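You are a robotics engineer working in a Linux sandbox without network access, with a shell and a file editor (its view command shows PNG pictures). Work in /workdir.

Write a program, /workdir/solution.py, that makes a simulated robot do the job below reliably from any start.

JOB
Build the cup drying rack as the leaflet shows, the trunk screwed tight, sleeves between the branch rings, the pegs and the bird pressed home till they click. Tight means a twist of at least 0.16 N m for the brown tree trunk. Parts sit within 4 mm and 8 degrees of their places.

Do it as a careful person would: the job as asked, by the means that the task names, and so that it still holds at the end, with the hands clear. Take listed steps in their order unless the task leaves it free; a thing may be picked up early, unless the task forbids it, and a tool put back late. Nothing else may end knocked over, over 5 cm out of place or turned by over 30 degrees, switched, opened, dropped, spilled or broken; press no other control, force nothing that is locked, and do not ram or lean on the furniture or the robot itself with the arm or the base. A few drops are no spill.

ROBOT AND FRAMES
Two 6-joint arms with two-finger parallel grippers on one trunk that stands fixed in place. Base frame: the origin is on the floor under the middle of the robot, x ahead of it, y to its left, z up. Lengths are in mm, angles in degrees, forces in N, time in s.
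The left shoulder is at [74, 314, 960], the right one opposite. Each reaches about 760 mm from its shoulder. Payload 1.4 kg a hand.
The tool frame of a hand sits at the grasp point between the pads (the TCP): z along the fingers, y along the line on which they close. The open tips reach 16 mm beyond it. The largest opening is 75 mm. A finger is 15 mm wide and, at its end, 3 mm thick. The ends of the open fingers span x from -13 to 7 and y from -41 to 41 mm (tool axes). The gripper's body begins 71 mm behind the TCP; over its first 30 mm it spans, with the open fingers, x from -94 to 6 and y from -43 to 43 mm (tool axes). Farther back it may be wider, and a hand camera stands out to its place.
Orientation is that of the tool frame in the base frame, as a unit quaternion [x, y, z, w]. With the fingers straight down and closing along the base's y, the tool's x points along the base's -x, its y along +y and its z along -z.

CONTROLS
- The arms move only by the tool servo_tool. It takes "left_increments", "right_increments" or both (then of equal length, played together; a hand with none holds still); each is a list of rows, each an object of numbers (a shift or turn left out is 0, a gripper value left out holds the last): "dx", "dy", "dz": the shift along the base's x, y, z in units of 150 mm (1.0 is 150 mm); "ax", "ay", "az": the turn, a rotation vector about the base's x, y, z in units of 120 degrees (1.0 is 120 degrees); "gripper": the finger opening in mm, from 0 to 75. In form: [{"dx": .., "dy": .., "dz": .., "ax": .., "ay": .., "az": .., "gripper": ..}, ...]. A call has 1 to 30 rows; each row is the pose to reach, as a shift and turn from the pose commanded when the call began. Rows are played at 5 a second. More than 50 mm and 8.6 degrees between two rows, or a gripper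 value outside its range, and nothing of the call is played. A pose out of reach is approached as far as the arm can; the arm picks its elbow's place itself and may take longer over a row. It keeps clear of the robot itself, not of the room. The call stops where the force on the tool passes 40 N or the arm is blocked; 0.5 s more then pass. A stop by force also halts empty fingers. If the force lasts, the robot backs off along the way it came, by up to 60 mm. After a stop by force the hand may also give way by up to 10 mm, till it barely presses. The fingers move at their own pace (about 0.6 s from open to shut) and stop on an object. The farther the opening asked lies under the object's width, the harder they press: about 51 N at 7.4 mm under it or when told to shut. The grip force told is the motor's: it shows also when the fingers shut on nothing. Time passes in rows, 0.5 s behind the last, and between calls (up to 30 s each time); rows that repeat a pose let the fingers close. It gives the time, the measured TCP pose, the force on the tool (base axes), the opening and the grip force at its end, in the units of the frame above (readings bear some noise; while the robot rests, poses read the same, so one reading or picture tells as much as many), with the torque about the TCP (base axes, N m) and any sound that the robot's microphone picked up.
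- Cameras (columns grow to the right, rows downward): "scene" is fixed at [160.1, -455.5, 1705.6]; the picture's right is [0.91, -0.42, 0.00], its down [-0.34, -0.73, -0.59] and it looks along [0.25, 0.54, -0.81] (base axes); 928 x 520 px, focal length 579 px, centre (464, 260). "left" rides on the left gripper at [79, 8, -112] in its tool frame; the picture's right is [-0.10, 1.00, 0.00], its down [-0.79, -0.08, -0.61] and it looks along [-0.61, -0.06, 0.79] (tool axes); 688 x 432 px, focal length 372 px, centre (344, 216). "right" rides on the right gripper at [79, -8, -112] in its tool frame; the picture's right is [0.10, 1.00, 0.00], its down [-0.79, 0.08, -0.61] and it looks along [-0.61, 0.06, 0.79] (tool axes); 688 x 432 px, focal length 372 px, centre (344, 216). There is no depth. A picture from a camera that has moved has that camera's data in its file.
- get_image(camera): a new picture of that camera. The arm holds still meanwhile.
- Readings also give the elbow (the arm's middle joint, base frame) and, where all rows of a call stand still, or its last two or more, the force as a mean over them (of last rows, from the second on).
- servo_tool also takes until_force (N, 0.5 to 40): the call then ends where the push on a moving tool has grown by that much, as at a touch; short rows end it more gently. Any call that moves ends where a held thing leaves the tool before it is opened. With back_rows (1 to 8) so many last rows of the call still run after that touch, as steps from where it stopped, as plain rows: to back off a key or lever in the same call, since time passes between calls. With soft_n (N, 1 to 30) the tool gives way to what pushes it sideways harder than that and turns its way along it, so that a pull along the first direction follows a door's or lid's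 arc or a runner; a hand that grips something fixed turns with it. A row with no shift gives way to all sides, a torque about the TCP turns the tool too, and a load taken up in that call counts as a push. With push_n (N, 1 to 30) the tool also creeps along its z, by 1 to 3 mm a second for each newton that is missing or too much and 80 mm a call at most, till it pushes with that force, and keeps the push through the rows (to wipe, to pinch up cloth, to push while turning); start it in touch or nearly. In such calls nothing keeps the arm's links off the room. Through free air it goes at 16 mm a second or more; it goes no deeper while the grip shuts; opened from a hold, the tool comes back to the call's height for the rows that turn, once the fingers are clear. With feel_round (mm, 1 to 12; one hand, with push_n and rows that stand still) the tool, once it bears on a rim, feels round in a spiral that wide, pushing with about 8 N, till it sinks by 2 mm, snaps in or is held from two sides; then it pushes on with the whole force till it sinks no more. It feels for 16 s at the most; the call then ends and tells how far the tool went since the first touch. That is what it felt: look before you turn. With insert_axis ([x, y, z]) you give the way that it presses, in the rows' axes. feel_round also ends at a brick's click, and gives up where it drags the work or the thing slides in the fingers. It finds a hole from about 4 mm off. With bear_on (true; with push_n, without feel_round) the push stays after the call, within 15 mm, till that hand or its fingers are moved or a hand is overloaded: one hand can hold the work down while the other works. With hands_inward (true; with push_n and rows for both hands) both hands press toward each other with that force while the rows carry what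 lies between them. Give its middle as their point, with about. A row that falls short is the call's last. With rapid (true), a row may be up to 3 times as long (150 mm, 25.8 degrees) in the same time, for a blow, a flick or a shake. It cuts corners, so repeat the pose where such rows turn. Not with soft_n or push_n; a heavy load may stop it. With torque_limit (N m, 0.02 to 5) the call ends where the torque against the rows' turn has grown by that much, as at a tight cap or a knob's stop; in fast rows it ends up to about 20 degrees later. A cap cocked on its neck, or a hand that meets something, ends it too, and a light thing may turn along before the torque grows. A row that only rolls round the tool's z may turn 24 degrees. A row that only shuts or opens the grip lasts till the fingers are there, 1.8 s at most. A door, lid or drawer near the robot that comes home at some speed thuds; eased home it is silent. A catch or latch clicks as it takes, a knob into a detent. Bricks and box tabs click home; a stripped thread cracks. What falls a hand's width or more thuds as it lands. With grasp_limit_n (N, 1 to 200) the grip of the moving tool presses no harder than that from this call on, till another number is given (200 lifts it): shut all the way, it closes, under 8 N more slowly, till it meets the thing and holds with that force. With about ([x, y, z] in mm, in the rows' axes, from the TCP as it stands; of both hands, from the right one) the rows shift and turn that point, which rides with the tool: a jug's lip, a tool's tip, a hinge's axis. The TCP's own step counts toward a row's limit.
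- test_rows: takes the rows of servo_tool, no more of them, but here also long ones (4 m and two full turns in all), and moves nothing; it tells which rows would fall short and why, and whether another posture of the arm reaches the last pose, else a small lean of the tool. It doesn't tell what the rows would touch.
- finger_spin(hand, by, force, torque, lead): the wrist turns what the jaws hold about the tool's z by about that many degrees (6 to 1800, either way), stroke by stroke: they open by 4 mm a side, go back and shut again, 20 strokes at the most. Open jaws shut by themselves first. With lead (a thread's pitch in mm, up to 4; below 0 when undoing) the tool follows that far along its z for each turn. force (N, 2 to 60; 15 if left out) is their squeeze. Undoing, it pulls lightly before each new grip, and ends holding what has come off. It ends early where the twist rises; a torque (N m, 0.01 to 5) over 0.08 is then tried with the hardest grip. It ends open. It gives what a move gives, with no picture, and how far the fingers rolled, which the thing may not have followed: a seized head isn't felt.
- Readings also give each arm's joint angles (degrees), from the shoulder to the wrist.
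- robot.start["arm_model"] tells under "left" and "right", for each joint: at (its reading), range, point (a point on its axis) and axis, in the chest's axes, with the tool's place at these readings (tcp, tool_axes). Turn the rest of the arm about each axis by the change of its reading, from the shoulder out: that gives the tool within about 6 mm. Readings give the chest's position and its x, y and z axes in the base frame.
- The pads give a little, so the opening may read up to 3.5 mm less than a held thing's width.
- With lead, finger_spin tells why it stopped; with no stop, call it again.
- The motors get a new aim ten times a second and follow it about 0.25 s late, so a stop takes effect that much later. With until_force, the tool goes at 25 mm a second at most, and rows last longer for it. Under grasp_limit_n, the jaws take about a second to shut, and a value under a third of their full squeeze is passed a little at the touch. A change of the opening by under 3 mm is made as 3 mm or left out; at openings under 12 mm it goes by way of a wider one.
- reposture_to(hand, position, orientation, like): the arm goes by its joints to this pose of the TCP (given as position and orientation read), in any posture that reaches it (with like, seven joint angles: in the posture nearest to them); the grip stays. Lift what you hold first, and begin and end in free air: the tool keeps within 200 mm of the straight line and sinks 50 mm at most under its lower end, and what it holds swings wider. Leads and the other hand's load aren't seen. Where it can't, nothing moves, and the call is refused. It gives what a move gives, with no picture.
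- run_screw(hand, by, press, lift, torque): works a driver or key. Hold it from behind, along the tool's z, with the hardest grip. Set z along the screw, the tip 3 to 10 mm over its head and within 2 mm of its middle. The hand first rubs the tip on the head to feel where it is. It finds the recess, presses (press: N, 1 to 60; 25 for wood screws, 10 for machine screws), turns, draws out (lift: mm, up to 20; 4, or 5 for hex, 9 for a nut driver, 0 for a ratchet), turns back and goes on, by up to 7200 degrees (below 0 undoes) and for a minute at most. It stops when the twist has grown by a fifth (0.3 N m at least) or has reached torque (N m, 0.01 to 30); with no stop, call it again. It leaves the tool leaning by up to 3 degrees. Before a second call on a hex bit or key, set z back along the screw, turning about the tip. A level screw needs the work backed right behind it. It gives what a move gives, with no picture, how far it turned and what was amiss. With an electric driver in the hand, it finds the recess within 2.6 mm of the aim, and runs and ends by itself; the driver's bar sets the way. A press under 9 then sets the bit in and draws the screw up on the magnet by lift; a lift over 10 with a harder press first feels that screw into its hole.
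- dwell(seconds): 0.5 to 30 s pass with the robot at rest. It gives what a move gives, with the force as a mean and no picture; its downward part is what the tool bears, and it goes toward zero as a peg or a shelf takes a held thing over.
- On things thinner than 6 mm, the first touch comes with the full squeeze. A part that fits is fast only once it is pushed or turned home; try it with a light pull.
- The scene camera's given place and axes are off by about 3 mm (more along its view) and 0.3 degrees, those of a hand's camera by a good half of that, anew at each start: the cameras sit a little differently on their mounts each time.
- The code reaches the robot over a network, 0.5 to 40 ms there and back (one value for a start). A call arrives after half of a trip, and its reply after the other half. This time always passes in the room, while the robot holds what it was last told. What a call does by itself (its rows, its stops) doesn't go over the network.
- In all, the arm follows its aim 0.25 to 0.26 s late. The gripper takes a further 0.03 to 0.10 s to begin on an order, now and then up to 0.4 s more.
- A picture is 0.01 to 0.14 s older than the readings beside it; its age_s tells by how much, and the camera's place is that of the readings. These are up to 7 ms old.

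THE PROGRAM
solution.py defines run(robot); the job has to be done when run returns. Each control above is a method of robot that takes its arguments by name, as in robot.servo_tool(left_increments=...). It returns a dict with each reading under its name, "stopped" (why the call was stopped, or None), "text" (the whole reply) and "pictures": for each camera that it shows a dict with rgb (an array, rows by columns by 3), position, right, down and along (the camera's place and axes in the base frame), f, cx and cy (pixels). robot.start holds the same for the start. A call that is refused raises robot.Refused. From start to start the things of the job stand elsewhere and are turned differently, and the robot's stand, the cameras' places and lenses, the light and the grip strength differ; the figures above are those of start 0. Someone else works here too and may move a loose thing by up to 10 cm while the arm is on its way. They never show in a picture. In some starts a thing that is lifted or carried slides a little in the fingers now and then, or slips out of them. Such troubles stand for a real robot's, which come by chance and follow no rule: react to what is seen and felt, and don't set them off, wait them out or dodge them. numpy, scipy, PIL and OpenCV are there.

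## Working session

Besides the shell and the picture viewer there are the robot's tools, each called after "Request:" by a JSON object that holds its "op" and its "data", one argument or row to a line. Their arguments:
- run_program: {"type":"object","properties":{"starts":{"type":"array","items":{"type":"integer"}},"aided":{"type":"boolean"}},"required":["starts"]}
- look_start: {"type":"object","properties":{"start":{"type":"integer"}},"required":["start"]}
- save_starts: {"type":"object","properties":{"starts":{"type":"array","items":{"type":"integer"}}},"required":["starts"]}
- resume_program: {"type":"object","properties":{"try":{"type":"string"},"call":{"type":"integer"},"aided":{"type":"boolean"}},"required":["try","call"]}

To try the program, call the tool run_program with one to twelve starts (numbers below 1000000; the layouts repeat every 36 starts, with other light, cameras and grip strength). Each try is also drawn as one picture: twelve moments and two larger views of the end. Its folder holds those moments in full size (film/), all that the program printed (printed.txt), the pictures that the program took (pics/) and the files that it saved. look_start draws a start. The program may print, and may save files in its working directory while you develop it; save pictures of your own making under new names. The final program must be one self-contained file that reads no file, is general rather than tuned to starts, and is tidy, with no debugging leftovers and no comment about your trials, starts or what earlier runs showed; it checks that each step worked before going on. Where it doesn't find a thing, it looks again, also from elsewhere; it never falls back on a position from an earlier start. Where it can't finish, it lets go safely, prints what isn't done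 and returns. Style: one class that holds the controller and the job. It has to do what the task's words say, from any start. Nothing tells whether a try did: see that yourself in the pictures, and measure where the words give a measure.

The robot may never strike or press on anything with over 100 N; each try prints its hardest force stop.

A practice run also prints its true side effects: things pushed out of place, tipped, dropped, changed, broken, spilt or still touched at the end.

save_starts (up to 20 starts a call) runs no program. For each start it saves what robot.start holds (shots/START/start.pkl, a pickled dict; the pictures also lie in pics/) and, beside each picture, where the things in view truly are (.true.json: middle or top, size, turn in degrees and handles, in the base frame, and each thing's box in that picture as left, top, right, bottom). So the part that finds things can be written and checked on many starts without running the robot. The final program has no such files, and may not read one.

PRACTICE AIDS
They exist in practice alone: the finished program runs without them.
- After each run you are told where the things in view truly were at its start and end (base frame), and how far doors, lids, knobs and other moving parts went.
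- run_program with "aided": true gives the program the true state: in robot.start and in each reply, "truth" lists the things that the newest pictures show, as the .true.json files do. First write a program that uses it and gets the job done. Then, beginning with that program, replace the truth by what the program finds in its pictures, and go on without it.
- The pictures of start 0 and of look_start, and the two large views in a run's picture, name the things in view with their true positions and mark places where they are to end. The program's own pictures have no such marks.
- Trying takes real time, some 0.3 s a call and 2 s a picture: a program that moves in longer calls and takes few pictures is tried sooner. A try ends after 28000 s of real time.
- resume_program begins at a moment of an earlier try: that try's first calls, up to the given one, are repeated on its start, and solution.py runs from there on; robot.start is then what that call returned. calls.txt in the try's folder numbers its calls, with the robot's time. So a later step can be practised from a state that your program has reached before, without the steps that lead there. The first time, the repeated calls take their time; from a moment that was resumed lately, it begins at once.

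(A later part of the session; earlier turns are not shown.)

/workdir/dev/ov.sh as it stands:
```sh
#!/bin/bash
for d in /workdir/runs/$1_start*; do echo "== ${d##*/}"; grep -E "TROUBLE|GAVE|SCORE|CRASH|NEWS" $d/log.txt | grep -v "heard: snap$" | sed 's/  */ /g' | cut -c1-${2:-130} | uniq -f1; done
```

Request:
{"op": "run_program", "data": {
  "starts": [1533,1526,1536,1537,1538,1539,1540,1541,1542,1543,1544,1545],
  "aided": true
}}

```text
start 1533: the program ran to its end; ended at 1466 s after 862 calls; force stops 0; side effects: none; picture: runs/068_start1533/film.png
truly, at the start (base frame, mm): green rack base middle [520.0, 38.0, 763.0], turned 11.0 degrees; white plate hoop middle [456.0, 410.0, 784.0], turned -90.0 degrees; white plate hoop middle [456.0, 370.0, 784.0], turned -90.0 degrees; white plate hoop middle [456.0, 330.0, 784.0], turned -90.0 degrees; white plate hoop middle [456.0, 290.0, 784.0], turned -90.0 degrees; blue spoon holder middle [399.0, -154.0, 775.0], turned 94.0 degrees; large green branch ring middle [608.0, -143.0, 762.0], turned -111.0 degrees; brown trunk sleeve middle [452.0, -256.0, 759.0], turned 94.0 degrees; medium orange branch ring middle [492.0, -159.0, 762.0], turned 94.0 degrees; brown trunk sleeve middle [456.0, -311.0, 759.0], turned 94.0 degrees; small pink branch ring middle [524.0, -277.0, 762.0], turned 94.0 degrees; short yellow peg middle [576.0, 425.0, 780.0], turned 90.0 degrees; short yellow peg middle [576.0, 375.0, 780.0], turned 90.0 degrees; short yellow peg middle [576.0, 325.0, 780.0], turned 90.0 degrees; short yellow peg middle [576.0, 275.0, 780.0], turned 90.0 degrees; tall teal peg middle [626.0, 425.0, 803.0], turned 90.0 degrees
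truly, at the end (base frame, mm): green rack base middle [477.0, 68.0, 763.0], turned 54.0 degrees; white plate hoop middle [410.0, -23.0, 788.0], turned -126.0 degrees; white plate hoop middle [427.0, -1.0, 788.0], turned -126.0 degrees; white plate hoop middle [443.0, 20.0, 788.0], turned -126.0 degrees; white plate hoop middle [459.0, 42.0, 788.0], turned -126.0 degrees; blue spoon holder middle [523.0, 50.0, 779.0], turned 106.0 degrees; large green branch ring middle [456.0, 100.0, 858.0], turned -36.0 degrees; brown trunk sleeve middle [457.0, 100.0, 869.0], turned 132.0 degrees; medium orange branch ring middle [457.0, 100.0, 892.0], turned 144.0 degrees; brown trunk sleeve middle [456.0, 100.0, 903.0], turned 143.0 degrees; small pink branch ring middle [456.0, 100.0, 926.0], turned 144.0 degrees; short yellow peg middle [534.0, 112.0, 784.0], turned 53.0 degrees; short yellow peg middle [567.0, 89.0, 784.0], turned 55.0 degrees; short yellow peg middle [470.0, 159.0, 784.0], turned 69.0 degrees; short yellow peg middle [502.0, 136.0, 784.0], turned 40.0 degrees; tall teal peg middle [527.0, 170.0, 807.0], turned 58.0 degrees
The rack is built.
seated 20 calls 862 real 2270

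start 1526: the program ran to its end; ended at 1560 s after 920 calls; force stops 0; side effects: none; picture: runs/068_start1526/film.png
truly, at the start (base frame, mm): green rack base middle [459.0, 124.0, 763.0], turned 105.0 degrees; white plate hoop middle [406.0, 460.0, 784.0], turned -90.0 degrees; white plate hoop middle [406.0, 420.0, 784.0], turned -90.0 degrees; white plate hoop middle [406.0, 380.0, 784.0], turned -90.0 degrees; white plate hoop middle [406.0, 340.0, 784.0], turned -90.0 degrees; blue spoon holder middle [367.0, -96.0, 775.0], turned 89.0 degrees; large green branch ring middle [562.0, -115.0, 762.0], turned 89.0 degrees; brown trunk sleeve middle [412.0, -202.0, 759.0], turned 89.0 degrees; medium orange branch ring middle [460.0, -108.0, 762.0], turned 89.0 degrees; brown trunk sleeve middle [411.0, -257.0, 759.0], turned 89.0 degrees; small pink branch ring middle [477.0, -209.0, 762.0], turned -144.0 degrees; short yellow peg middle [526.0, 475.0, 780.0], turned 90.0 degrees; short yellow peg middle [526.0, 425.0, 780.0], turned 90.0 degrees; short yellow peg middle [526.0, 375.0, 780.0], turned 90.0 degrees; short yellow peg middle [526.0, 325.0, 780.0], turned 90.0 degrees; tall teal peg middle [576.0, 475.0, 803.0], turned 90.0 degrees
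truly, at the end (base frame, mm): green rack base middle [421.0, 121.0, 763.0], turned 58.0 degrees; white plate hoop middle [362.0, 26.0, 788.0], turned -121.0 degrees; white plate hoop middle [377.0, 48.0, 788.0], turned -121.0 degrees; white plate hoop middle [390.0, 71.0, 788.0], turned -122.0 degrees; white plate hoop middle [404.0, 94.0, 788.0], turned -122.0 degrees; blue spoon holder middle [468.0, 108.0, 779.0], turned 97.0 degrees; large green branch ring middle [398.0, 152.0, 858.0], turned 148.0 degrees; brown trunk sleeve middle [398.0, 152.0, 869.0], turned 127.0 degrees; medium orange branch ring middle [398.0, 151.0, 892.0], turned 148.0 degrees; brown trunk sleeve middle [398.0, 152.0, 903.0], turned 148.0 degrees; small pink branch ring middle [398.0, 152.0, 926.0], turned -122.0 degrees; short yellow peg middle [475.0, 170.0, 784.0], turned 55.0 degrees; short yellow peg middle [509.0, 149.0, 784.0], turned 63.0 degrees; short yellow peg middle [407.0, 212.0, 784.0], turned 72.0 degrees; tall teal peg middle [429.0, 248.0, 807.0], turned 56.0 degrees; tall teal peg middle [531.0, 185.0, 807.0], turned 59.0 degrees
The rack is built.
seated 20 calls 920 real 2369

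start 1536: the program ran to its end; ended at 1337 s after 806 calls; force stops 0; side effects: none; picture: runs/068_start1536/film.png
truly, at the start (base frame, mm): green rack base middle [447.0, -28.0, 763.0], turned -100.0 degrees; white plate hoop middle [351.0, 309.0, 784.0], turned -90.0 degrees; white plate hoop middle [351.0, 269.0, 784.0], turned -90.0 degrees; white plate hoop middle [351.0, 229.0, 784.0], turned -90.0 degrees; white plate hoop middle [351.0, 189.0, 784.0], turned -90.0 degrees; blue spoon holder middle [325.0, -242.0, 775.0], turned 92.0 degrees; large green branch ring middle [520.0, -252.0, 762.0], turned 92.0 degrees; brown trunk sleeve middle [375.0, -346.0, 759.0], turned 92.0 degrees; medium orange branch ring middle [418.0, -249.0, 762.0], turned 92.0 degrees; brown trunk sleeve middle [373.0, -386.0, 759.0], turned 90.0 degrees; small pink branch ring middle [445.0, -369.0, 762.0], turned 92.0 degrees; short yellow peg middle [471.0, 325.0, 780.0], turned 90.0 degrees; short yellow peg middle [471.0, 275.0, 780.0], turned 90.0 degrees; short yellow peg middle [471.0, 225.0, 780.0], turned 90.0 degrees; short yellow peg middle [472.0, 175.0, 780.0], turned 90.0 degrees; tall teal peg middle [521.0, 325.0, 803.0], turned 90.0 degrees
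truly, at the end (base frame, mm): green rack base middle [401.0, -28.0, 763.0], turned 39.0 degrees; white plate hoop middle [376.0, -47.0, 788.0], turned -142.0 degrees; white plate hoop middle [356.0, -64.0, 788.0], turned -141.0 degrees; white plate hoop middle [334.0, -81.0, 788.0], turned -141.0 degrees; white plate hoop middle [313.0, -98.0, 788.0], turned -141.0 degrees; blue spoon holder middle [441.0, -57.0, 779.0], turned 112.0 degrees; large green branch ring middle [390.0, 9.0, 858.0], turned 128.0 degrees; medium orange branch ring middle [389.0, 8.0, 892.0], turned 128.0 degrees; small pink branch ring middle [390.0, 8.0, 926.0], turned 128.0 degrees; short yellow peg middle [468.0, 0.0, 784.0], turned 47.0 degrees; short yellow peg middle [443.0, 31.0, 784.0], turned 35.0 degrees; short yellow peg middle [493.0, -31.0, 784.0], turned 67.0 degrees; short yellow peg middle [418.0, 62.0, 784.0], turned 67.0 degrees; tall teal peg middle [476.0, 57.0, 807.0], turned 52.0 degrees; tall teal peg middle [451.0, 89.0, 807.0], turned 69.0 degrees; tall teal peg middle [501.0, 26.0, 807.0], turned 63.0 degrees
The rack is built.
seated 20 calls 806 real 2089

start 1537: the program ran to its end; ended at 1361 s after 814 calls; force stops 0; side effects: none; picture: runs/068_start1537/film.png
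truly, at the start (base frame, mm): green rack base middle [443.0, -37.0, 763.0], turned -175.0 degrees; white plate hoop middle [384.0, 302.0, 784.0], turned -88.0 degrees; white plate hoop middle [385.0, 262.0, 784.0], turned -88.0 degrees; white plate hoop middle [386.0, 222.0, 784.0], turned -88.0 degrees; white plate hoop middle [388.0, 182.0, 784.0], turned -88.0 degrees; blue spoon holder middle [349.0, -219.0, 775.0], turned 92.0 degrees; large green branch ring middle [544.0, -227.0, 762.0], turned 92.0 degrees; brown trunk sleeve middle [400.0, -322.0, 759.0], turned 92.0 degrees; medium orange branch ring middle [442.0, -226.0, 762.0], turned 92.0 degrees; brown trunk sleeve middle [387.0, -392.0, 759.0], turned 148.0 degrees; small pink branch ring middle [471.0, -345.0, 762.0], turned 92.0 degrees; short yellow peg middle [503.0, 321.0, 780.0], turned 92.0 degrees; short yellow peg middle [505.0, 271.0, 780.0], turned 92.0 degrees; short yellow peg middle [506.0, 221.0, 780.0], turned 92.0 degrees; short yellow peg middle [508.0, 171.0, 780.0], turned 92.0 degrees; tall teal peg middle [553.0, 323.0, 803.0], turned 92.0 degrees
truly, at the end (base frame, mm): green rack base middle [430.0, -15.0, 763.0], turned 46.0 degrees; white plate hoop middle [409.0, -37.0, 788.0], turned -134.0 degrees; white plate hoop middle [371.0, -75.0, 788.0], turned -135.0 degrees; white plate hoop middle [389.0, -56.0, 788.0], turned -134.0 degrees; white plate hoop middle [352.0, -94.0, 788.0], turned -135.0 degrees; blue spoon holder middle [474.0, -39.0, 779.0], turned 113.0 degrees; large green branch ring middle [415.0, 20.0, 858.0], turned 136.0 degrees; brown trunk sleeve middle [415.0, 20.0, 869.0], turned 138.0 degrees; medium orange branch ring middle [415.0, 20.0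, 892.0], turned 135.0 degrees; brown trunk sleeve middle [415.0, 20.0, 903.0], turned -88.0 degrees; small pink branch ring middle [415.0, 20.0, 926.0], turned 135.0 degrees; short yellow peg middle [494.0, 21.0, 784.0], turned 51.0 degrees; short yellow peg middle [437.0, 77.0, 784.0], turned 68.0 degrees; short yellow peg middle [522.0, -7.0, 784.0], turned 68.0 degrees; short yellow peg middle [465.0, 49.0, 784.0], turned 33.0 degrees; tall teal peg middle [495.0, 79.0, 807.0], turned 56.0 degrees
The rack is built.
seated 20 calls 814 real 2186

start 1538: the program ran to its end; ended at 1277 s after 751 calls; force stops 0; side effects: none; picture: runs/068_start1538/film.png
truly, at the start (base frame, mm): green rack base middle [365.0, 25.0, 763.0], turned 81.0 degrees; white plate hoop middle [291.0, 359.0, 784.0], turned -91.0 degrees; white plate hoop middle [290.0, 319.0, 784.0], turned -91.0 degrees; white plate hoop middle [290.0, 279.0, 784.0], turned -91.0 degrees; white plate hoop middle [290.0, 239.0, 784.0], turned -91.0 degrees; blue spoon holder middle [259.0, -181.0, 775.0], turned 90.0 degrees; large green branch ring middle [454.0, -198.0, 762.0], turned 90.0 degrees; brown trunk sleeve middle [305.0, -286.0, 759.0], turned 90.0 degrees; medium orange branch ring middle [352.0, -192.0, 762.0], turned 90.0 degrees; brown trunk sleeve middle [321.0, -350.0, 759.0], turned -85.0 degrees; small pink branch ring middle [375.0, -312.0, 762.0], turned 90.0 degrees; short yellow peg middle [411.0, 373.0, 780.0], turned 89.0 degrees; short yellow peg middle [410.0, 323.0, 780.0], turned 89.0 degrees; short yellow peg middle [410.0, 273.0, 780.0], turned 89.0 degrees; short yellow peg middle [409.0, 223.0, 780.0], turned 89.0 degrees; tall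 teal peg middle [461.0, 372.0, 803.0], turned 89.0 degrees
truly, at the end (base frame, mm): green rack base middle [388.0, 32.0, 763.0], turned 49.0 degrees; white plate hoop middle [315.0, -53.0, 788.0], turned -131.0 degrees; white plate hoop middle [350.0, -12.0, 788.0], turned -131.0 degrees; white plate hoop middle [368.0, 8.0, 788.0], turned -131.0 degrees; white plate hoop middle [333.0, -32.0, 788.0], turned -131.0 degrees; blue spoon holder middle [433.0, 11.0, 779.0], turned 93.0 degrees; large green branch ring middle [371.0, 66.0, 858.0], turned 139.0 degrees; brown trunk sleeve middle [371.0, 66.0, 869.0], turned 107.0 degrees; medium orange branch ring middle [371.0, 66.0, 892.0], turned 138.0 degrees; brown trunk sleeve middle [370.0, 65.0, 903.0], turned -102.0 degrees; small pink branch ring middle [371.0, 66.0, 926.0], turned 139.0 degrees; short yellow peg middle [480.0, 45.0, 784.0], turned 51.0 degrees; short yellow peg middle [449.0, 71.0, 785.0], turned 66.0 degrees; short yellow peg middle [419.0, 98.0, 784.0], turned 46.0 degrees; tall teal peg middle [417.0, 156.0, 807.0], turned 56.0 degrees; tall teal peg middle [447.0, 129.0, 807.0], turned 70.0 degrees
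The rack is built.
seated 20 calls 751 real 1998

start 1539: the program ran to its end; ended at 1324 s after 796 calls; force stops 0; side effects: none; picture: runs/068_start1539/film.png
truly, at the start (base frame, mm): green rack base middle [400.0, 26.0, 763.0], turned -98.0 degrees; white plate hoop middle [356.0, 382.0, 784.0], turned -97.0 degrees; white plate hoop middle [351.0, 342.0, 784.0], turned -97.0 degrees; white plate hoop middle [346.0, 303.0, 784.0], turned -97.0 degrees; white plate hoop middle [342.0, 263.0, 784.0], turned -97.0 degrees; blue spoon holder middle [314.0, -180.0, 775.0], turned 88.0 degrees; large green branch ring middle [508.0, -203.0, 762.0], turned 88.0 degrees; brown trunk sleeve middle [356.0, -287.0, 759.0], turned 88.0 degrees; medium orange branch ring middle [406.0, -194.0, 762.0], turned 88.0 degrees; brown trunk sleeve middle [338.0, -350.0, 759.0], turned 131.0 degrees; small pink branch ring middle [425.0, -315.0, 762.0], turned 88.0 degrees; short yellow peg middle [477.0, 383.0, 780.0], turned 83.0 degrees; short yellow peg middle [471.0, 333.0, 780.0], turned 83.0 degrees; short yellow peg middle [465.0, 284.0, 780.0], turned 83.0 degrees; short yellow peg middle [459.0, 234.0, 780.0], turned 83.0 degrees; tall teal peg middle [526.0, 377.0, 803.0], turned 83.0 degrees
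truly, at the end (base frame, mm): green rack base middle [384.0, 35.0, 763.0], turned 42.0 degrees; white plate hoop middle [301.0, -40.0, 788.0], turned -138.0 degrees; white plate hoop middle [321.0, -22.0, 788.0], turned -138.0 degrees; white plate hoop middle [341.0, -4.0, 788.0], turned -138.0 degrees; white plate hoop middle [361.0, 14.0, 788.0], turned -138.0 degrees; blue spoon holder middle [426.0, 8.0, 779.0], turned 101.0 degrees; large green branch ring middle [371.0, 71.0, 858.0], turned 132.0 degrees; brown trunk sleeve middle [371.0, 70.0, 869.0], turned 130.0 degrees; medium orange branch ring middle [371.0, 71.0, 892.0], turned 132.0 degrees; brown trunk sleeve middle [371.0, 71.0, 903.0], turned -90.0 degrees; small pink branch ring middle [371.0, 71.0, 926.0], turned 132.0 degrees; short yellow peg middle [397.0, 126.0, 785.0], turned 45.0 degrees; short yellow peg middle [423.0, 96.0, 784.0], turned 28.0 degrees; short yellow peg middle [477.0, 37.0, 784.0], turned 51.0 degrees; short yellow peg middle [450.0, 66.0, 784.0], turned 58.0 degrees; tall teal peg middle [428.0, 154.0, 807.0], turned 48.0 degrees
The rack is built.
seated 20 calls 796 real 2063

start 1540: the program ran to its end; ended at 1471 s after 863 calls; force stops 0; side effects: none; picture: runs/068_start1540/film.png
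truly, at the start (base frame, mm): green rack base middle [403.0, 115.0, 763.0], turned -75.0 degrees; white plate hoop middle [405.0, 473.0, 784.0], turned -93.0 degrees; white plate hoop middle [402.0, 433.0, 784.0], turned -93.0 degrees; white plate hoop middle [400.0, 394.0, 784.0], turned -93.0 degrees; white plate hoop middle [398.0, 354.0, 784.0], turned -93.0 degrees; blue spoon holder middle [366.0, -95.0, 775.0], turned 90.0 degrees; large green branch ring middle [561.0, -110.0, 762.0], turned 90.0 degrees; brown trunk sleeve middle [413.0, -200.0, 759.0], turned 90.0 degrees; medium orange branch ring middle [459.0, -105.0, 762.0], turned 90.0 degrees; brown trunk sleeve middle [413.0, -255.0, 759.0], turned 90.0 degrees; small pink branch ring middle [473.0, -206.0, 762.0], turned -151.0 degrees; short yellow peg middle [525.0, 482.0, 780.0], turned 87.0 degrees; short yellow peg middle [523.0, 432.0, 780.0], turned 87.0 degrees; short yellow peg middle [520.0, 382.0, 780.0], turned 87.0 degrees; short yellow peg middle [517.0, 332.0, 780.0], turned 87.0 degrees; tall teal peg middle [575.0, 479.0, 803.0], turned 87.0 degrees
truly, at the end (base frame, mm): green rack base middle [399.0, 130.0, 763.0], turned 56.0 degrees; white plate hoop middle [337.0, 36.0, 788.0], turned -124.0 degrees; white plate hoop middle [352.0, 59.0, 788.0], turned -124.0 degrees; white plate hoop middle [367.0, 81.0, 788.0], turned -124.0 degrees; white plate hoop middle [382.0, 104.0, 788.0], turned -124.0 degrees; blue spoon holder middle [448.0, 115.0, 779.0], turned 93.0 degrees; large green branch ring middle [377.0, 162.0, 858.0], turned 146.0 degrees; brown trunk sleeve middle [377.0, 162.0, 869.0], turned 131.0 degrees; medium orange branch ring middle [377.0, 162.0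, 892.0], turned 146.0 degrees; brown trunk sleeve middle [377.0, 162.0, 903.0], turned 81.0 degrees; small pink branch ring middle [378.0, 162.0, 926.0], turned -124.0 degrees; short yellow peg middle [421.0, 199.0, 784.0], turned 38.0 degrees; short yellow peg middle [488.0, 155.0, 784.0], turned 57.0 degrees; short yellow peg middle [455.0, 177.0, 784.0], turned 68.0 degrees; tall teal peg middle [412.0, 256.0, 807.0], turned 60.0 degrees; tall teal peg middle [511.0, 189.0, 807.0], turned 59.0 degrees
The rack is built.
seated 20 calls 863 real 2267

start 1541: the program ran to its end; ended at 1287 s after 770 calls; force stops 0; side effects: none; picture: runs/068_start1541/film.png
truly, at the start (base frame, mm): green rack base middle [366.0, 93.0, 763.0], turned 7.0 degrees; white plate hoop middle [306.0, 410.0, 784.0], turned -90.0 degrees; white plate hoop middle [306.0, 370.0, 784.0], turned -90.0 degrees; white plate hoop middle [306.0, 330.0, 784.0], turned -90.0 degrees; white plate hoop middle [306.0, 290.0, 784.0], turned -90.0 degrees; blue spoon holder middle [260.0, -114.0, 775.0], turned 95.0 degrees; large green branch ring middle [456.0, -112.0, 762.0], turned 95.0 degrees; brown trunk sleeve middle [327.0, -227.0, 759.0], turned 154.0 degrees; medium orange branch ring middle [354.0, -116.0, 762.0], turned 95.0 degrees; brown trunk sleeve middle [321.0, -270.0, 759.0], turned 95.0 degrees; small pink branch ring middle [388.0, -234.0, 762.0], turned 95.0 degrees; short yellow peg middle [426.0, 425.0, 780.0], turned 90.0 degrees; short yellow peg middle [426.0, 375.0, 780.0], turned 90.0 degrees; short yellow peg middle [426.0, 325.0, 780.0], turned 90.0 degrees; short yellow peg middle [426.0, 275.0, 780.0], turned 90.0 degrees; tall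 teal peg middle [476.0, 425.0, 803.0], turned 90.0 degrees
truly, at the end (base frame, mm): green rack base middle [368.0, 92.0, 763.0], turned 45.0 degrees; white plate hoop middle [288.0, 12.0, 788.0], turned -135.0 degrees; white plate hoop middle [308.0, 31.0, 788.0], turned -135.0 degrees; white plate hoop middle [327.0, 51.0, 788.0], turned -135.0 degrees; white plate hoop middle [346.0, 70.0, 788.0], turned -135.0 degrees; blue spoon holder middle [411.0, 68.0, 779.0], turned 96.0 degrees; large green branch ring middle [352.0, 128.0, 858.0], turned 135.0 degrees; brown trunk sleeve middle [352.0, 127.0, 869.0], turned 162.0 degrees; medium orange branch ring middle [353.0, 127.0, 892.0], turned 135.0 degrees; brown trunk sleeve middle [353.0, 127.0, 903.0], turned 150.0 degrees; short yellow peg middle [375.0, 184.0, 784.0], turned 55.0 degrees; short yellow peg middle [431.0, 127.0, 784.0], turned 55.0 degrees; short yellow peg middle [460.0, 99.0, 784.0], turned 53.0 degrees; short yellow peg middle [403.0, 155.0, 784.0], turned 30.0 degrees; tall teal peg middle [433.0, 185.0, 807.0], turned 55.0 degrees; tall teal peg middle [489.0, 128.0, 807.0], turned 60.0 degrees
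The rack is built.
seated 20 calls 770 real 2076

start 1542: the program ran to its end; ended at 1278 s after 756 calls; force stops 0; side effects: none; picture: runs/068_start1542/film.png
truly, at the start (base frame, mm): green rack base middle [437.0, 6.0, 763.0], turned 7.0 degrees; white plate hoop middle [344.0, 342.0, 784.0], turned -87.0 degrees; white plate hoop middle [347.0, 302.0, 784.0], turned -87.0 degrees; white plate hoop middle [349.0, 263.0, 784.0], turned -87.0 degrees; white plate hoop middle [351.0, 223.0, 784.0], turned -87.0 degrees; blue spoon holder middle [316.0, -195.0, 775.0], turned 90.0 degrees; large green branch ring middle [521.0, -227.0, 762.0], turned -119.0 degrees; brown trunk sleeve middle [363.0, -300.0, 759.0], turned 90.0 degrees; medium orange branch ring middle [409.0, -205.0, 762.0], turned 90.0 degrees; brown trunk sleeve middle [363.0, -355.0, 759.0], turned 90.0 degrees; small pink branch ring middle [433.0, -325.0, 762.0], turned 90.0 degrees; short yellow peg middle [463.0, 364.0, 780.0], turned 93.0 degrees; short yellow peg middle [466.0, 314.0, 780.0], turned 93.0 degrees; short yellow peg middle [469.0, 264.0, 780.0], turned 93.0 degrees; short yellow peg middle [471.0, 214.0, 780.0], turned 93.0 degrees; tall teal peg middle [513.0, 366.0, 803.0], turned 93.0 degrees
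truly, at the end (base frame, mm): green rack base middle [394.0, 6.0, 763.0], turned 42.0 degrees; white plate hoop middle [350.0, -32.0, 788.0], turned -138.0 degrees; white plate hoop middle [370.0, -14.0, 788.0], turned -138.0 degrees; white plate hoop middle [330.0, -50.0, 788.0], turned -139.0 degrees; white plate hoop middle [310.0, -68.0, 788.0], turned -138.0 degrees; blue spoon holder middle [435.0, -20.0, 779.0], turned 105.0 degrees; large green branch ring middle [380.0, 42.0, 858.0], turned -48.0 degrees; brown trunk sleeve middle [381.0, 43.0, 869.0], turned 136.0 degrees; medium orange branch ring middle [381.0, 42.0, 892.0], turned 132.0 degrees; brown trunk sleeve middle [380.0, 42.0, 903.0], turned 142.0 degrees; small pink branch ring middle [380.0, 42.0, 926.0], turned 132.0 degrees; short yellow peg middle [486.0, 8.0, 784.0], turned 49.0 degrees; short yellow peg middle [459.0, 38.0, 784.0], turned 54.0 degrees; short yellow peg middle [433.0, 68.0, 784.0], turned 19.0 degrees; tall teal peg middle [491.0, 66.0, 807.0], turned 48.0 degrees; tall teal peg middle [438.0, 126.0, 807.0], turned 59.0 degrees
The rack is built.
seated 20 calls 756 real 2078

start 1543: the program ran to its end; ended at 1328 s after 797 calls; force stops 0; side effects: none; picture: runs/068_start1543/film.png
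truly, at the start (base frame, mm): green rack base middle [437.0, 54.0, 763.0], turned -8.0 degrees; white plate hoop middle [345.0, 417.0, 784.0], turned -94.0 degrees; white plate hoop middle [342.0, 377.0, 784.0], turned -94.0 degrees; white plate hoop middle [340.0, 337.0, 784.0], turned -94.0 degrees; white plate hoop middle [337.0, 297.0, 784.0], turned -94.0 degrees; blue spoon holder middle [329.0, -119.0, 775.0], turned 89.0 degrees; large green branch ring middle [523.0, -139.0, 762.0], turned 89.0 degrees; brown trunk sleeve middle [373.0, -225.0, 759.0], turned 89.0 degrees; medium orange branch ring middle [421.0, -131.0, 762.0], turned 89.0 degrees; brown trunk sleeve middle [372.0, -280.0, 759.0], turned 89.0 degrees; small pink branch ring middle [442.0, -252.0, 762.0], turned 89.0 degrees; short yellow peg middle [466.0, 424.0, 780.0], turned 86.0 degrees; short yellow peg middle [462.0, 374.0, 780.0], turned 86.0 degrees; short yellow peg middle [459.0, 324.0, 780.0], turned 86.0 degrees; short yellow peg middle [456.0, 274.0, 780.0], turned 86.0 degrees; tall teal peg middle [516.0, 421.0, 803.0], turned 86.0 degrees
truly, at the end (base frame, mm): green rack base middle [400.0, 88.0, 763.0], turned 46.0 degrees; white plate hoop middle [323.0, 7.0, 788.0], turned -134.0 degrees; white plate hoop middle [342.0, 26.0, 788.0], turned -134.0 degrees; white plate hoop middle [361.0, 46.0, 788.0], turned -134.0 degrees; white plate hoop middle [379.0, 65.0, 788.0], turned -134.0 degrees; blue spoon holder middle [444.0, 65.0, 779.0], turned 96.0 degrees; large green branch ring middle [384.0, 123.0, 858.0], turned 136.0 degrees; brown trunk sleeve middle [384.0, 123.0, 869.0], turned 125.0 degrees; medium orange branch ring middle [384.0, 122.0, 892.0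], turned 136.0 degrees; brown trunk sleeve middle [384.0, 123.0, 903.0], turned 147.0 degrees; small pink branch ring middle [384.0, 123.0, 926.0], turned 137.0 degrees; short yellow peg middle [434.0, 152.0, 784.0], turned 21.0 degrees; short yellow peg middle [492.0, 97.0, 784.0], turned 53.0 degrees; short yellow peg middle [463.0, 125.0, 784.0], turned 64.0 degrees; tall teal peg middle [463.0, 183.0, 807.0], turned 53.0 degrees; tall teal peg middle [521.0, 128.0, 807.0], turned 58.0 degrees
The rack is built.
seated 20 calls 797 real 2274

start 1544: the program ran to its end; ended at 1449 s after 845 calls; force stops 0; side effects: none; picture: runs/068_start1544/film.png
truly, at the start (base frame, mm): green rack base middle [475.0, 97.0, 763.0], turned 168.0 degrees; white plate hoop middle [406.0, 460.0, 784.0], turned -90.0 degrees; white plate hoop middle [406.0, 420.0, 784.0], turned -90.0 degrees; white plate hoop middle [406.0, 380.0, 784.0], turned -90.0 degrees; white plate hoop middle [406.0, 340.0, 784.0], turned -90.0 degrees; blue spoon holder middle [345.0, -79.0, 775.0], turned 90.0 degrees; large green branch ring middle [540.0, -93.0, 762.0], turned 90.0 degrees; brown trunk sleeve middle [410.0, -202.0, 759.0], turned -92.0 degrees; medium orange branch ring middle [438.0, -89.0, 762.0], turned 90.0 degrees; brown trunk sleeve middle [392.0, -239.0, 759.0], turned 90.0 degrees; small pink branch ring middle [470.0, -190.0, 762.0], turned 57.0 degrees; short yellow peg middle [526.0, 475.0, 780.0], turned 90.0 degrees; short yellow peg middle [526.0, 425.0, 780.0], turned 90.0 degrees; short yellow peg middle [526.0, 375.0, 780.0], turned 90.0 degrees; short yellow peg middle [526.0, 325.0, 780.0], turned 90.0 degrees; tall teal peg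 middle [576.0, 475.0, 803.0], turned 90.0 degrees
truly, at the end (base frame, mm): green rack base middle [393.0, 133.0, 763.0], turned 53.0 degrees; white plate hoop middle [326.0, 43.0, 788.0], turned -126.0 degrees; white plate hoop middle [342.0, 64.0, 788.0], turned -127.0 degrees; white plate hoop middle [358.0, 86.0, 788.0], turned -127.0 degrees; white plate hoop middle [374.0, 108.0, 788.0], turned -127.0 degrees; blue spoon holder middle [439.0, 116.0, 779.0], turned 94.0 degrees; large green branch ring middle [372.0, 166.0, 858.0], turned 144.0 degrees; brown trunk sleeve middle [372.0, 166.0, 903.0], turned -52.0 degrees; medium orange branch ring middle [372.0, 166.0, 892.0], turned 142.0 degrees; brown trunk sleeve middle [372.0, 166.0, 869.0], turned 114.0 degrees; small pink branch ring middle [373.0, 166.0, 926.0], turned 54.0 degrees; short yellow peg middle [450.0, 177.0, 784.0], turned 60.0 degrees; short yellow peg middle [482.0, 154.0, 784.0], turned 58.0 degrees; tall teal peg middle [411.0, 259.0, 807.0], turned 41.0 degrees; tall teal peg middle [443.0, 235.0, 807.0], turned 45.0 degrees; tall teal peg middle [507.0, 187.0, 807.0], turned 64.0 degrees
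The rack is built.
seated 20 calls 845 real 2429

start 1545: the program ran to its end; ended at 1351 s after 789 calls; force stops 0; side effects: none; picture: runs/068_start1545/film.png
truly, at the start (base frame, mm): green rack base middle [317.0, -76.0, 763.0], turned -74.0 degrees; white plate hoop middle [306.0, 260.0, 784.0], turned -90.0 degrees; white plate hoop middle [306.0, 220.0, 784.0], turned -90.0 degrees; white plate hoop middle [306.0, 180.0, 784.0], turned -90.0 degrees; white plate hoop middle [306.0, 140.0, 784.0], turned -90.0 degrees; blue spoon holder middle [271.0, -303.0, 775.0], turned 93.0 degrees; large green branch ring middle [467.0, -309.0, 762.0], turned 93.0 degrees; brown trunk sleeve middle [324.0, -406.0, 759.0], turned 93.0 degrees; medium orange branch ring middle [365.0, -309.0, 762.0], turned 93.0 degrees; brown trunk sleeve middle [326.0, -461.0, 759.0], turned 93.0 degrees; small pink branch ring middle [395.0, -427.0, 762.0], turned 93.0 degrees; short yellow peg middle [426.0, 275.0, 780.0], turned 90.0 degrees; short yellow peg middle [426.0, 225.0, 780.0], turned 90.0 degrees; short yellow peg middle [426.0, 175.0, 780.0], turned 90.0 degrees; short yellow peg middle [426.0, 125.0, 780.0], turned 90.0 degrees; tall teal peg middle [476.0, 275.0, 803.0], turned 90.0 degrees
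truly, at the end (base frame, mm): green rack base middle [341.0, -80.0, 763.0], turned 28.0 degrees; white plate hoop middle [313.0, -95.0, 788.0], turned -152.0 degrees; white plate hoop middle [290.0, -108.0, 788.0], turned -152.0 degrees; white plate hoop middle [266.0, -120.0, 788.0], turned -152.0 degrees; white plate hoop middle [242.0, -132.0, 788.0], turned -152.0 degrees; blue spoon holder middle [375.0, -116.0, 779.0], turned 146.0 degrees; large green branch ring middle [336.0, -42.0, 858.0], turned 118.0 degrees; brown trunk sleeve middle [337.0, -42.0, 869.0], turned 159.0 degrees; medium orange branch ring middle [337.0, -43.0, 892.0], turned 117.0 degrees; small pink branch ring middle [337.0, -43.0, 926.0], turned 118.0 degrees; short yellow peg middle [431.0, -101.0, 784.0], turned 48.0 degrees; short yellow peg middle [412.0, -65.0, 785.0], turned 53.0 degrees; tall teal peg middle [449.0, -46.0, 807.0], turned 52.0 degrees; tall teal peg middle [468.0, -81.0, 807.0], turned 58.0 degrees; tall teal peg middle [431.0, -10.0, 807.0], turned 62.0 degrees; tall teal peg middle [412.0, 25.0, 807.0], turned 76.0 degrees
The rack is built.
seated 20 calls 789 real 2204
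```

```bash
cd /workdir; dev/ov.sh 068 170
```

```text
== 068_start1526
 237 TROUBLE a pose is out of the right arm's reach
 767 TROUBLE the fingers missed the orange ring
 920 SCORE 16 ok [] g0 o0 p0
== 068_start1533
 141 NEWS right hand out of reach, approached as far as the arm can: row 1 (row 1: the arm can't take that pose from this posture; short by 0.0 mm and 4.0 degrees)
 150 NEWS right hand out of reach, approached as far as the arm can: row 1 (row 1: the arm can't take that pose from this posture; short by 0.0 mm and 3.0 degrees)
 642 TROUBLE the green ring was not where it had been
 862 SCORE 16 ok [] g0 o0 p0
== 068_start1536
 806 SCORE 16 ok [] g-1 o-1 p-1
== 068_start1537
 598 TROUBLE the holder was not where it had been
 814 SCORE 16 ok [] g0 o-1 p-1
== 068_start1538
 751 SCORE 16 ok [] g0 o-1 p0
== 068_start1539
 796 SCORE 16 ok [] g0 o0 p0
== 068_start1540
 596 TROUBLE the holder was not where it had been
 704 NEWS right hand out of reach, approached as far as the arm can: row 1 (row 1: the arm can't take that pose from this posture; short by 0.0 mm and 3.0 degrees)
 863 SCORE 16 ok [] g0 o0 p0
== 068_start1541
 770 SCORE 16 ok [] g0 o0 p0
== 068_start1542
 756 SCORE 16 ok [] g0 o0 p0
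== 068_start1543
 797 SCORE 16 ok [] g0 o0 p1
== 068_start1544
 704 NEWS right hand out of reach, approached as far as the arm can: row 1 (row 1: the arm can't take that pose from this posture; short by 0.0 mm and 3.0 degrees)
 845 SCORE 16 ok [] g1 o-1 p1
== 068_start1545
 562 TROUBLE the holder was not where it had been
 789 SCORE 16 ok [] g0 o-1 p0
```

```bash
cd /workdir; grep -n -B14 -A14 "TROUBLE" runs/068_start1526/log.txt | cut -c1-220
```

```text
92- 209     twist 0.05 w 10.6 idle 0.08 [-4.7, -7.9, -0.8]
93- 210     twist 0.02 w 10.6 idle 0.08 [-3.4, -7.6, 0.2]
94- 213   trunk 0.83 [13.6 35.1  0.8] yaw 65.1 base 0.97/62 by [ 2.5 -4.5  0.1  0.   0.1  3.4]
95- 216     twist -0.02 w 10.6 idle 0.08 [4.2, 4.3, 1.3]
96- 217     twist 0.04 w 10.6 idle 0.08 [-3.7, -6.7, -0.7]
97- 218     twist 0.01 w 10.6 idle 0.08 [-4.7, -8.5, -1.4]
98- 221   trunk 0.84 [13.1 35.5  0.5] yaw 65.4 base 1.00/61 by [ 1.6 -0.9  0.1  0.  -0.   0.3]
99- 224     twist 0.05 w 10.7 idle 0.08 [4.7, 5.9, 2.3]
100- 225     twist 0.03 w 10.7 idle 0.08 [-5.1, -7.8, -0.9]
101- 226     twist 0.03 w 10.7 idle 0.08 [-5.7, -9.5, -0.3]
102- 229   trunk 0.82 [13.2 35.6  0.1] yaw 65.5 base 1.00/65 by [-0.4 -0.2 -0.1  0.  -0.   0.1]
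103- 232     twist 0.06 w 10.6 idle 0.08 [3.7, 3.9, 1.4]
104- 233     twist 0.42 w 10.6 idle 0.08 [-4.2, -8.7, 0.0]
105- 234     twist 0.34 w 10.6 idle 0.08 [-3.6, -9.6, 0.1]
106: 237 TROUBLE a pose is out of the right arm's reach
107- 237 CHECKPOINT trouble t=732
108- 240   miss 11 [-0.   2.8 -3.2  1.6  0.   0. ] [58. 65. 17. 72. 32. 55.]
109- 240   shoulder lift 40 of 40 [60. 67. 20. 71. 35. 56.] [60. 65. 17. 72. 35. 56.]
110- 243 search base 1.00 399 [424.2  128.99 767.87   0.26  -0.26  64.37]
111- 243 gap 16.114876340800606
112- 243 base off [-17.2   -6.99   0.  ] -7.659335607431132
113- 243 haul left 4 of 4 tilt 5
114- 251 hauled, off by [ 5.3 -4.2  0.3 -0.8 -0.9  2.7]
115- 253 route 3 lack -18 gap 40 [34. 40.] tried 30
116- 257 search base 1.00 357 [411.82 127.12 765.94   0.19   0.23  59.6 ]
117- 257 base off [-4.82 -5.12  0.  ] -2.8919040989268296
118- 257 screw 40.0 110.0 5.309733295221184
119- 259   miss 7 [-0.4  0.3  0.4  0.3 -0.5 -0.4] [54. 31. 82. 28.  1.  3.]
120- 260   trunk 0.99 [12.3 36.   0.7] yaw 59.2 base 0.99/175 by [ 2.8 -2.8  2.5  0.  -0.3 -0.4]
--
361- 732   enter margin 6.2 [54. 43. 53. 47.  0.  0.]
362- 734     at [ 11.9  33.8 201.5] lean 0.5 held 0.97/71 by [ 0.  -0.2 -0.1 -0.7  0.4  0.2] base 0.00/0 tru 1.00/79 gre 0.96/65 by [ 0.5  2.3  2.1  0.1 -0.3  0.2]
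363- 738     at [ 12.8  36.  178.2] lean 1.0 held 0.99/73 by [ 0.3  0.2 -0.1  0.2  0.   0.1] base 0.00/0 tru 0.99/91 gre 0.86/142 by [ 0.3 -1.3  0.5 -0.2 -0.2 -0.3]
364- 747       lined up in 9 [ 0.1 -0.1 -0.2] from 1.1 [[0.7, nan, nan], [0.5, -0.2, nan], [-0.4, nan, nan], [-0.3, nan, nan], [-0.2, nan, nan], [0.7, nan, nan], [0.3, 0.3, nan], [-0.7, 0.1, nan], [nan, -0.1, nan]]
365- 748       dropped [ 13.4  37.1 168.2]
366- 751     at [ 13.3  36.5 150. ] lean 3.5 held 0.77/57 w0.77 by [-0.  -0.  -0.1 -0.  -0.   0. ] base 0.95/20 tru 1.00/57 gre 0.90/232 by [-1.6  0.  -1.4  0.1  0.1  0.5]
367- 751   IN sleeve attempt (0.3, 0) []
368- 753     lowered to [13.9 36.8 94.9] want 96.0 [5.5, 6.3, 1.6]
369- 757   CHECK sleeve 0.79/90 [ 0.   0.1 -0.5] lean 0.5 yaw -0.1 click False base 1.00/18 tru 0.97/110 gre 0.96/335 by [-0.7 -0.9  2.   0.2 -0.1  0.2]
370- 757 CHECKPOINT step 16 t=1965
371- 757 plan orange ring [ 453. -104.  748.] worth 16.1 margin 8.2
372- 757 take orange ring [ 453. -104.  748.] tilt 35 z 21 [ 31.  35. 115.  -1.  17.  26.]
373- 760   seen 0.97/334 [-1.  -3.1 -0.4 -0.2  0.2 -0.8]
374- 765   grip 25.1 off [-6.4  3.3  1.5 -0.4 -1.1  0.4] moved [-0.7 -0.8 -0. ]
375: 767 TROUBLE the fingers missed the orange ring
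376- 767 CHECKPOINT trouble t=1981
377- 772 search base 1.00 95 [412.32 127.96 766.29  -0.05  -0.07  59.43]
378- 772 plan orange ring [ 456. -105.  748.] worth 16.1 margin 8.0
379- 772 take orange ring [ 456. -105.  748.] tilt 35 z 21 [ 31.  35. 114.  -1.  17.  26.]
380- 774   seen 0.96/334 [ 2.8 -1.4  1.5 -0.2 -0.2 -1.2]
381- 777   grip 26.6 off [-0.5 -0.4 -0.6 -0.  -0.1  0.2] moved [-0.7  0.9  0.5]
382- 780   lifted held 0.95/231 by [ 0.   1.7 -1.4  0.2  0.   0.2]
383- 780   enter margin 7.6 [54. 46. 49. 50. -3. -4.]
384- 782     at [ 17.3  33.1 199.2] lean 0.4 held 0.93/228 by [ 0.  -0.1 -0.1  0.   0.   0. ] base 0.00/0 tru 0.97/67 gre 1.00/42 sle 0.00/0 by [ 1.6 -0.   2.   0.1 -0.4 -0.7]
385- 786     at [ 13.1  37.6 177.9] lean 1.3 held 0.91/223 by [ 0.1  0.   0.1 -0.3 -0.2 -0. ] base 0.00/0 tru 1.00/64 gre 0.97/127 sle 0.65/44 by [-0.2 -2.7  0.4 -0.  -0.2 -0.3]
386- 794       lined up in 8 [-0.3 -0.3  0.2] from 1.9 [[0.3, -0.3, nan], [0.7, -0.2, nan], [0.5, -0.0, nan], [0.1, -0.1, nan], [-0.4, 0.1, nan], [-0.3, nan, nan], [0.4, 0.2, nan], [-0.2, -0.0, nan]]
387- 795       dropped [ 13.9  35.2 169. ]
388- 798     at [ 14.2  36.3 146. ] lean 3.3 held 0.88/214 by [-0.1 -0.  -0.1 -0.   0.1 -0. ] base 0.95/21 tru 1.00/44 gre 0.98/203 sle 0.78/89 by [-2.1 -0.8 -0.8  0.   0.3  0.5]
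389- 798   IN orange ring attempt (0.3, 0) []
```

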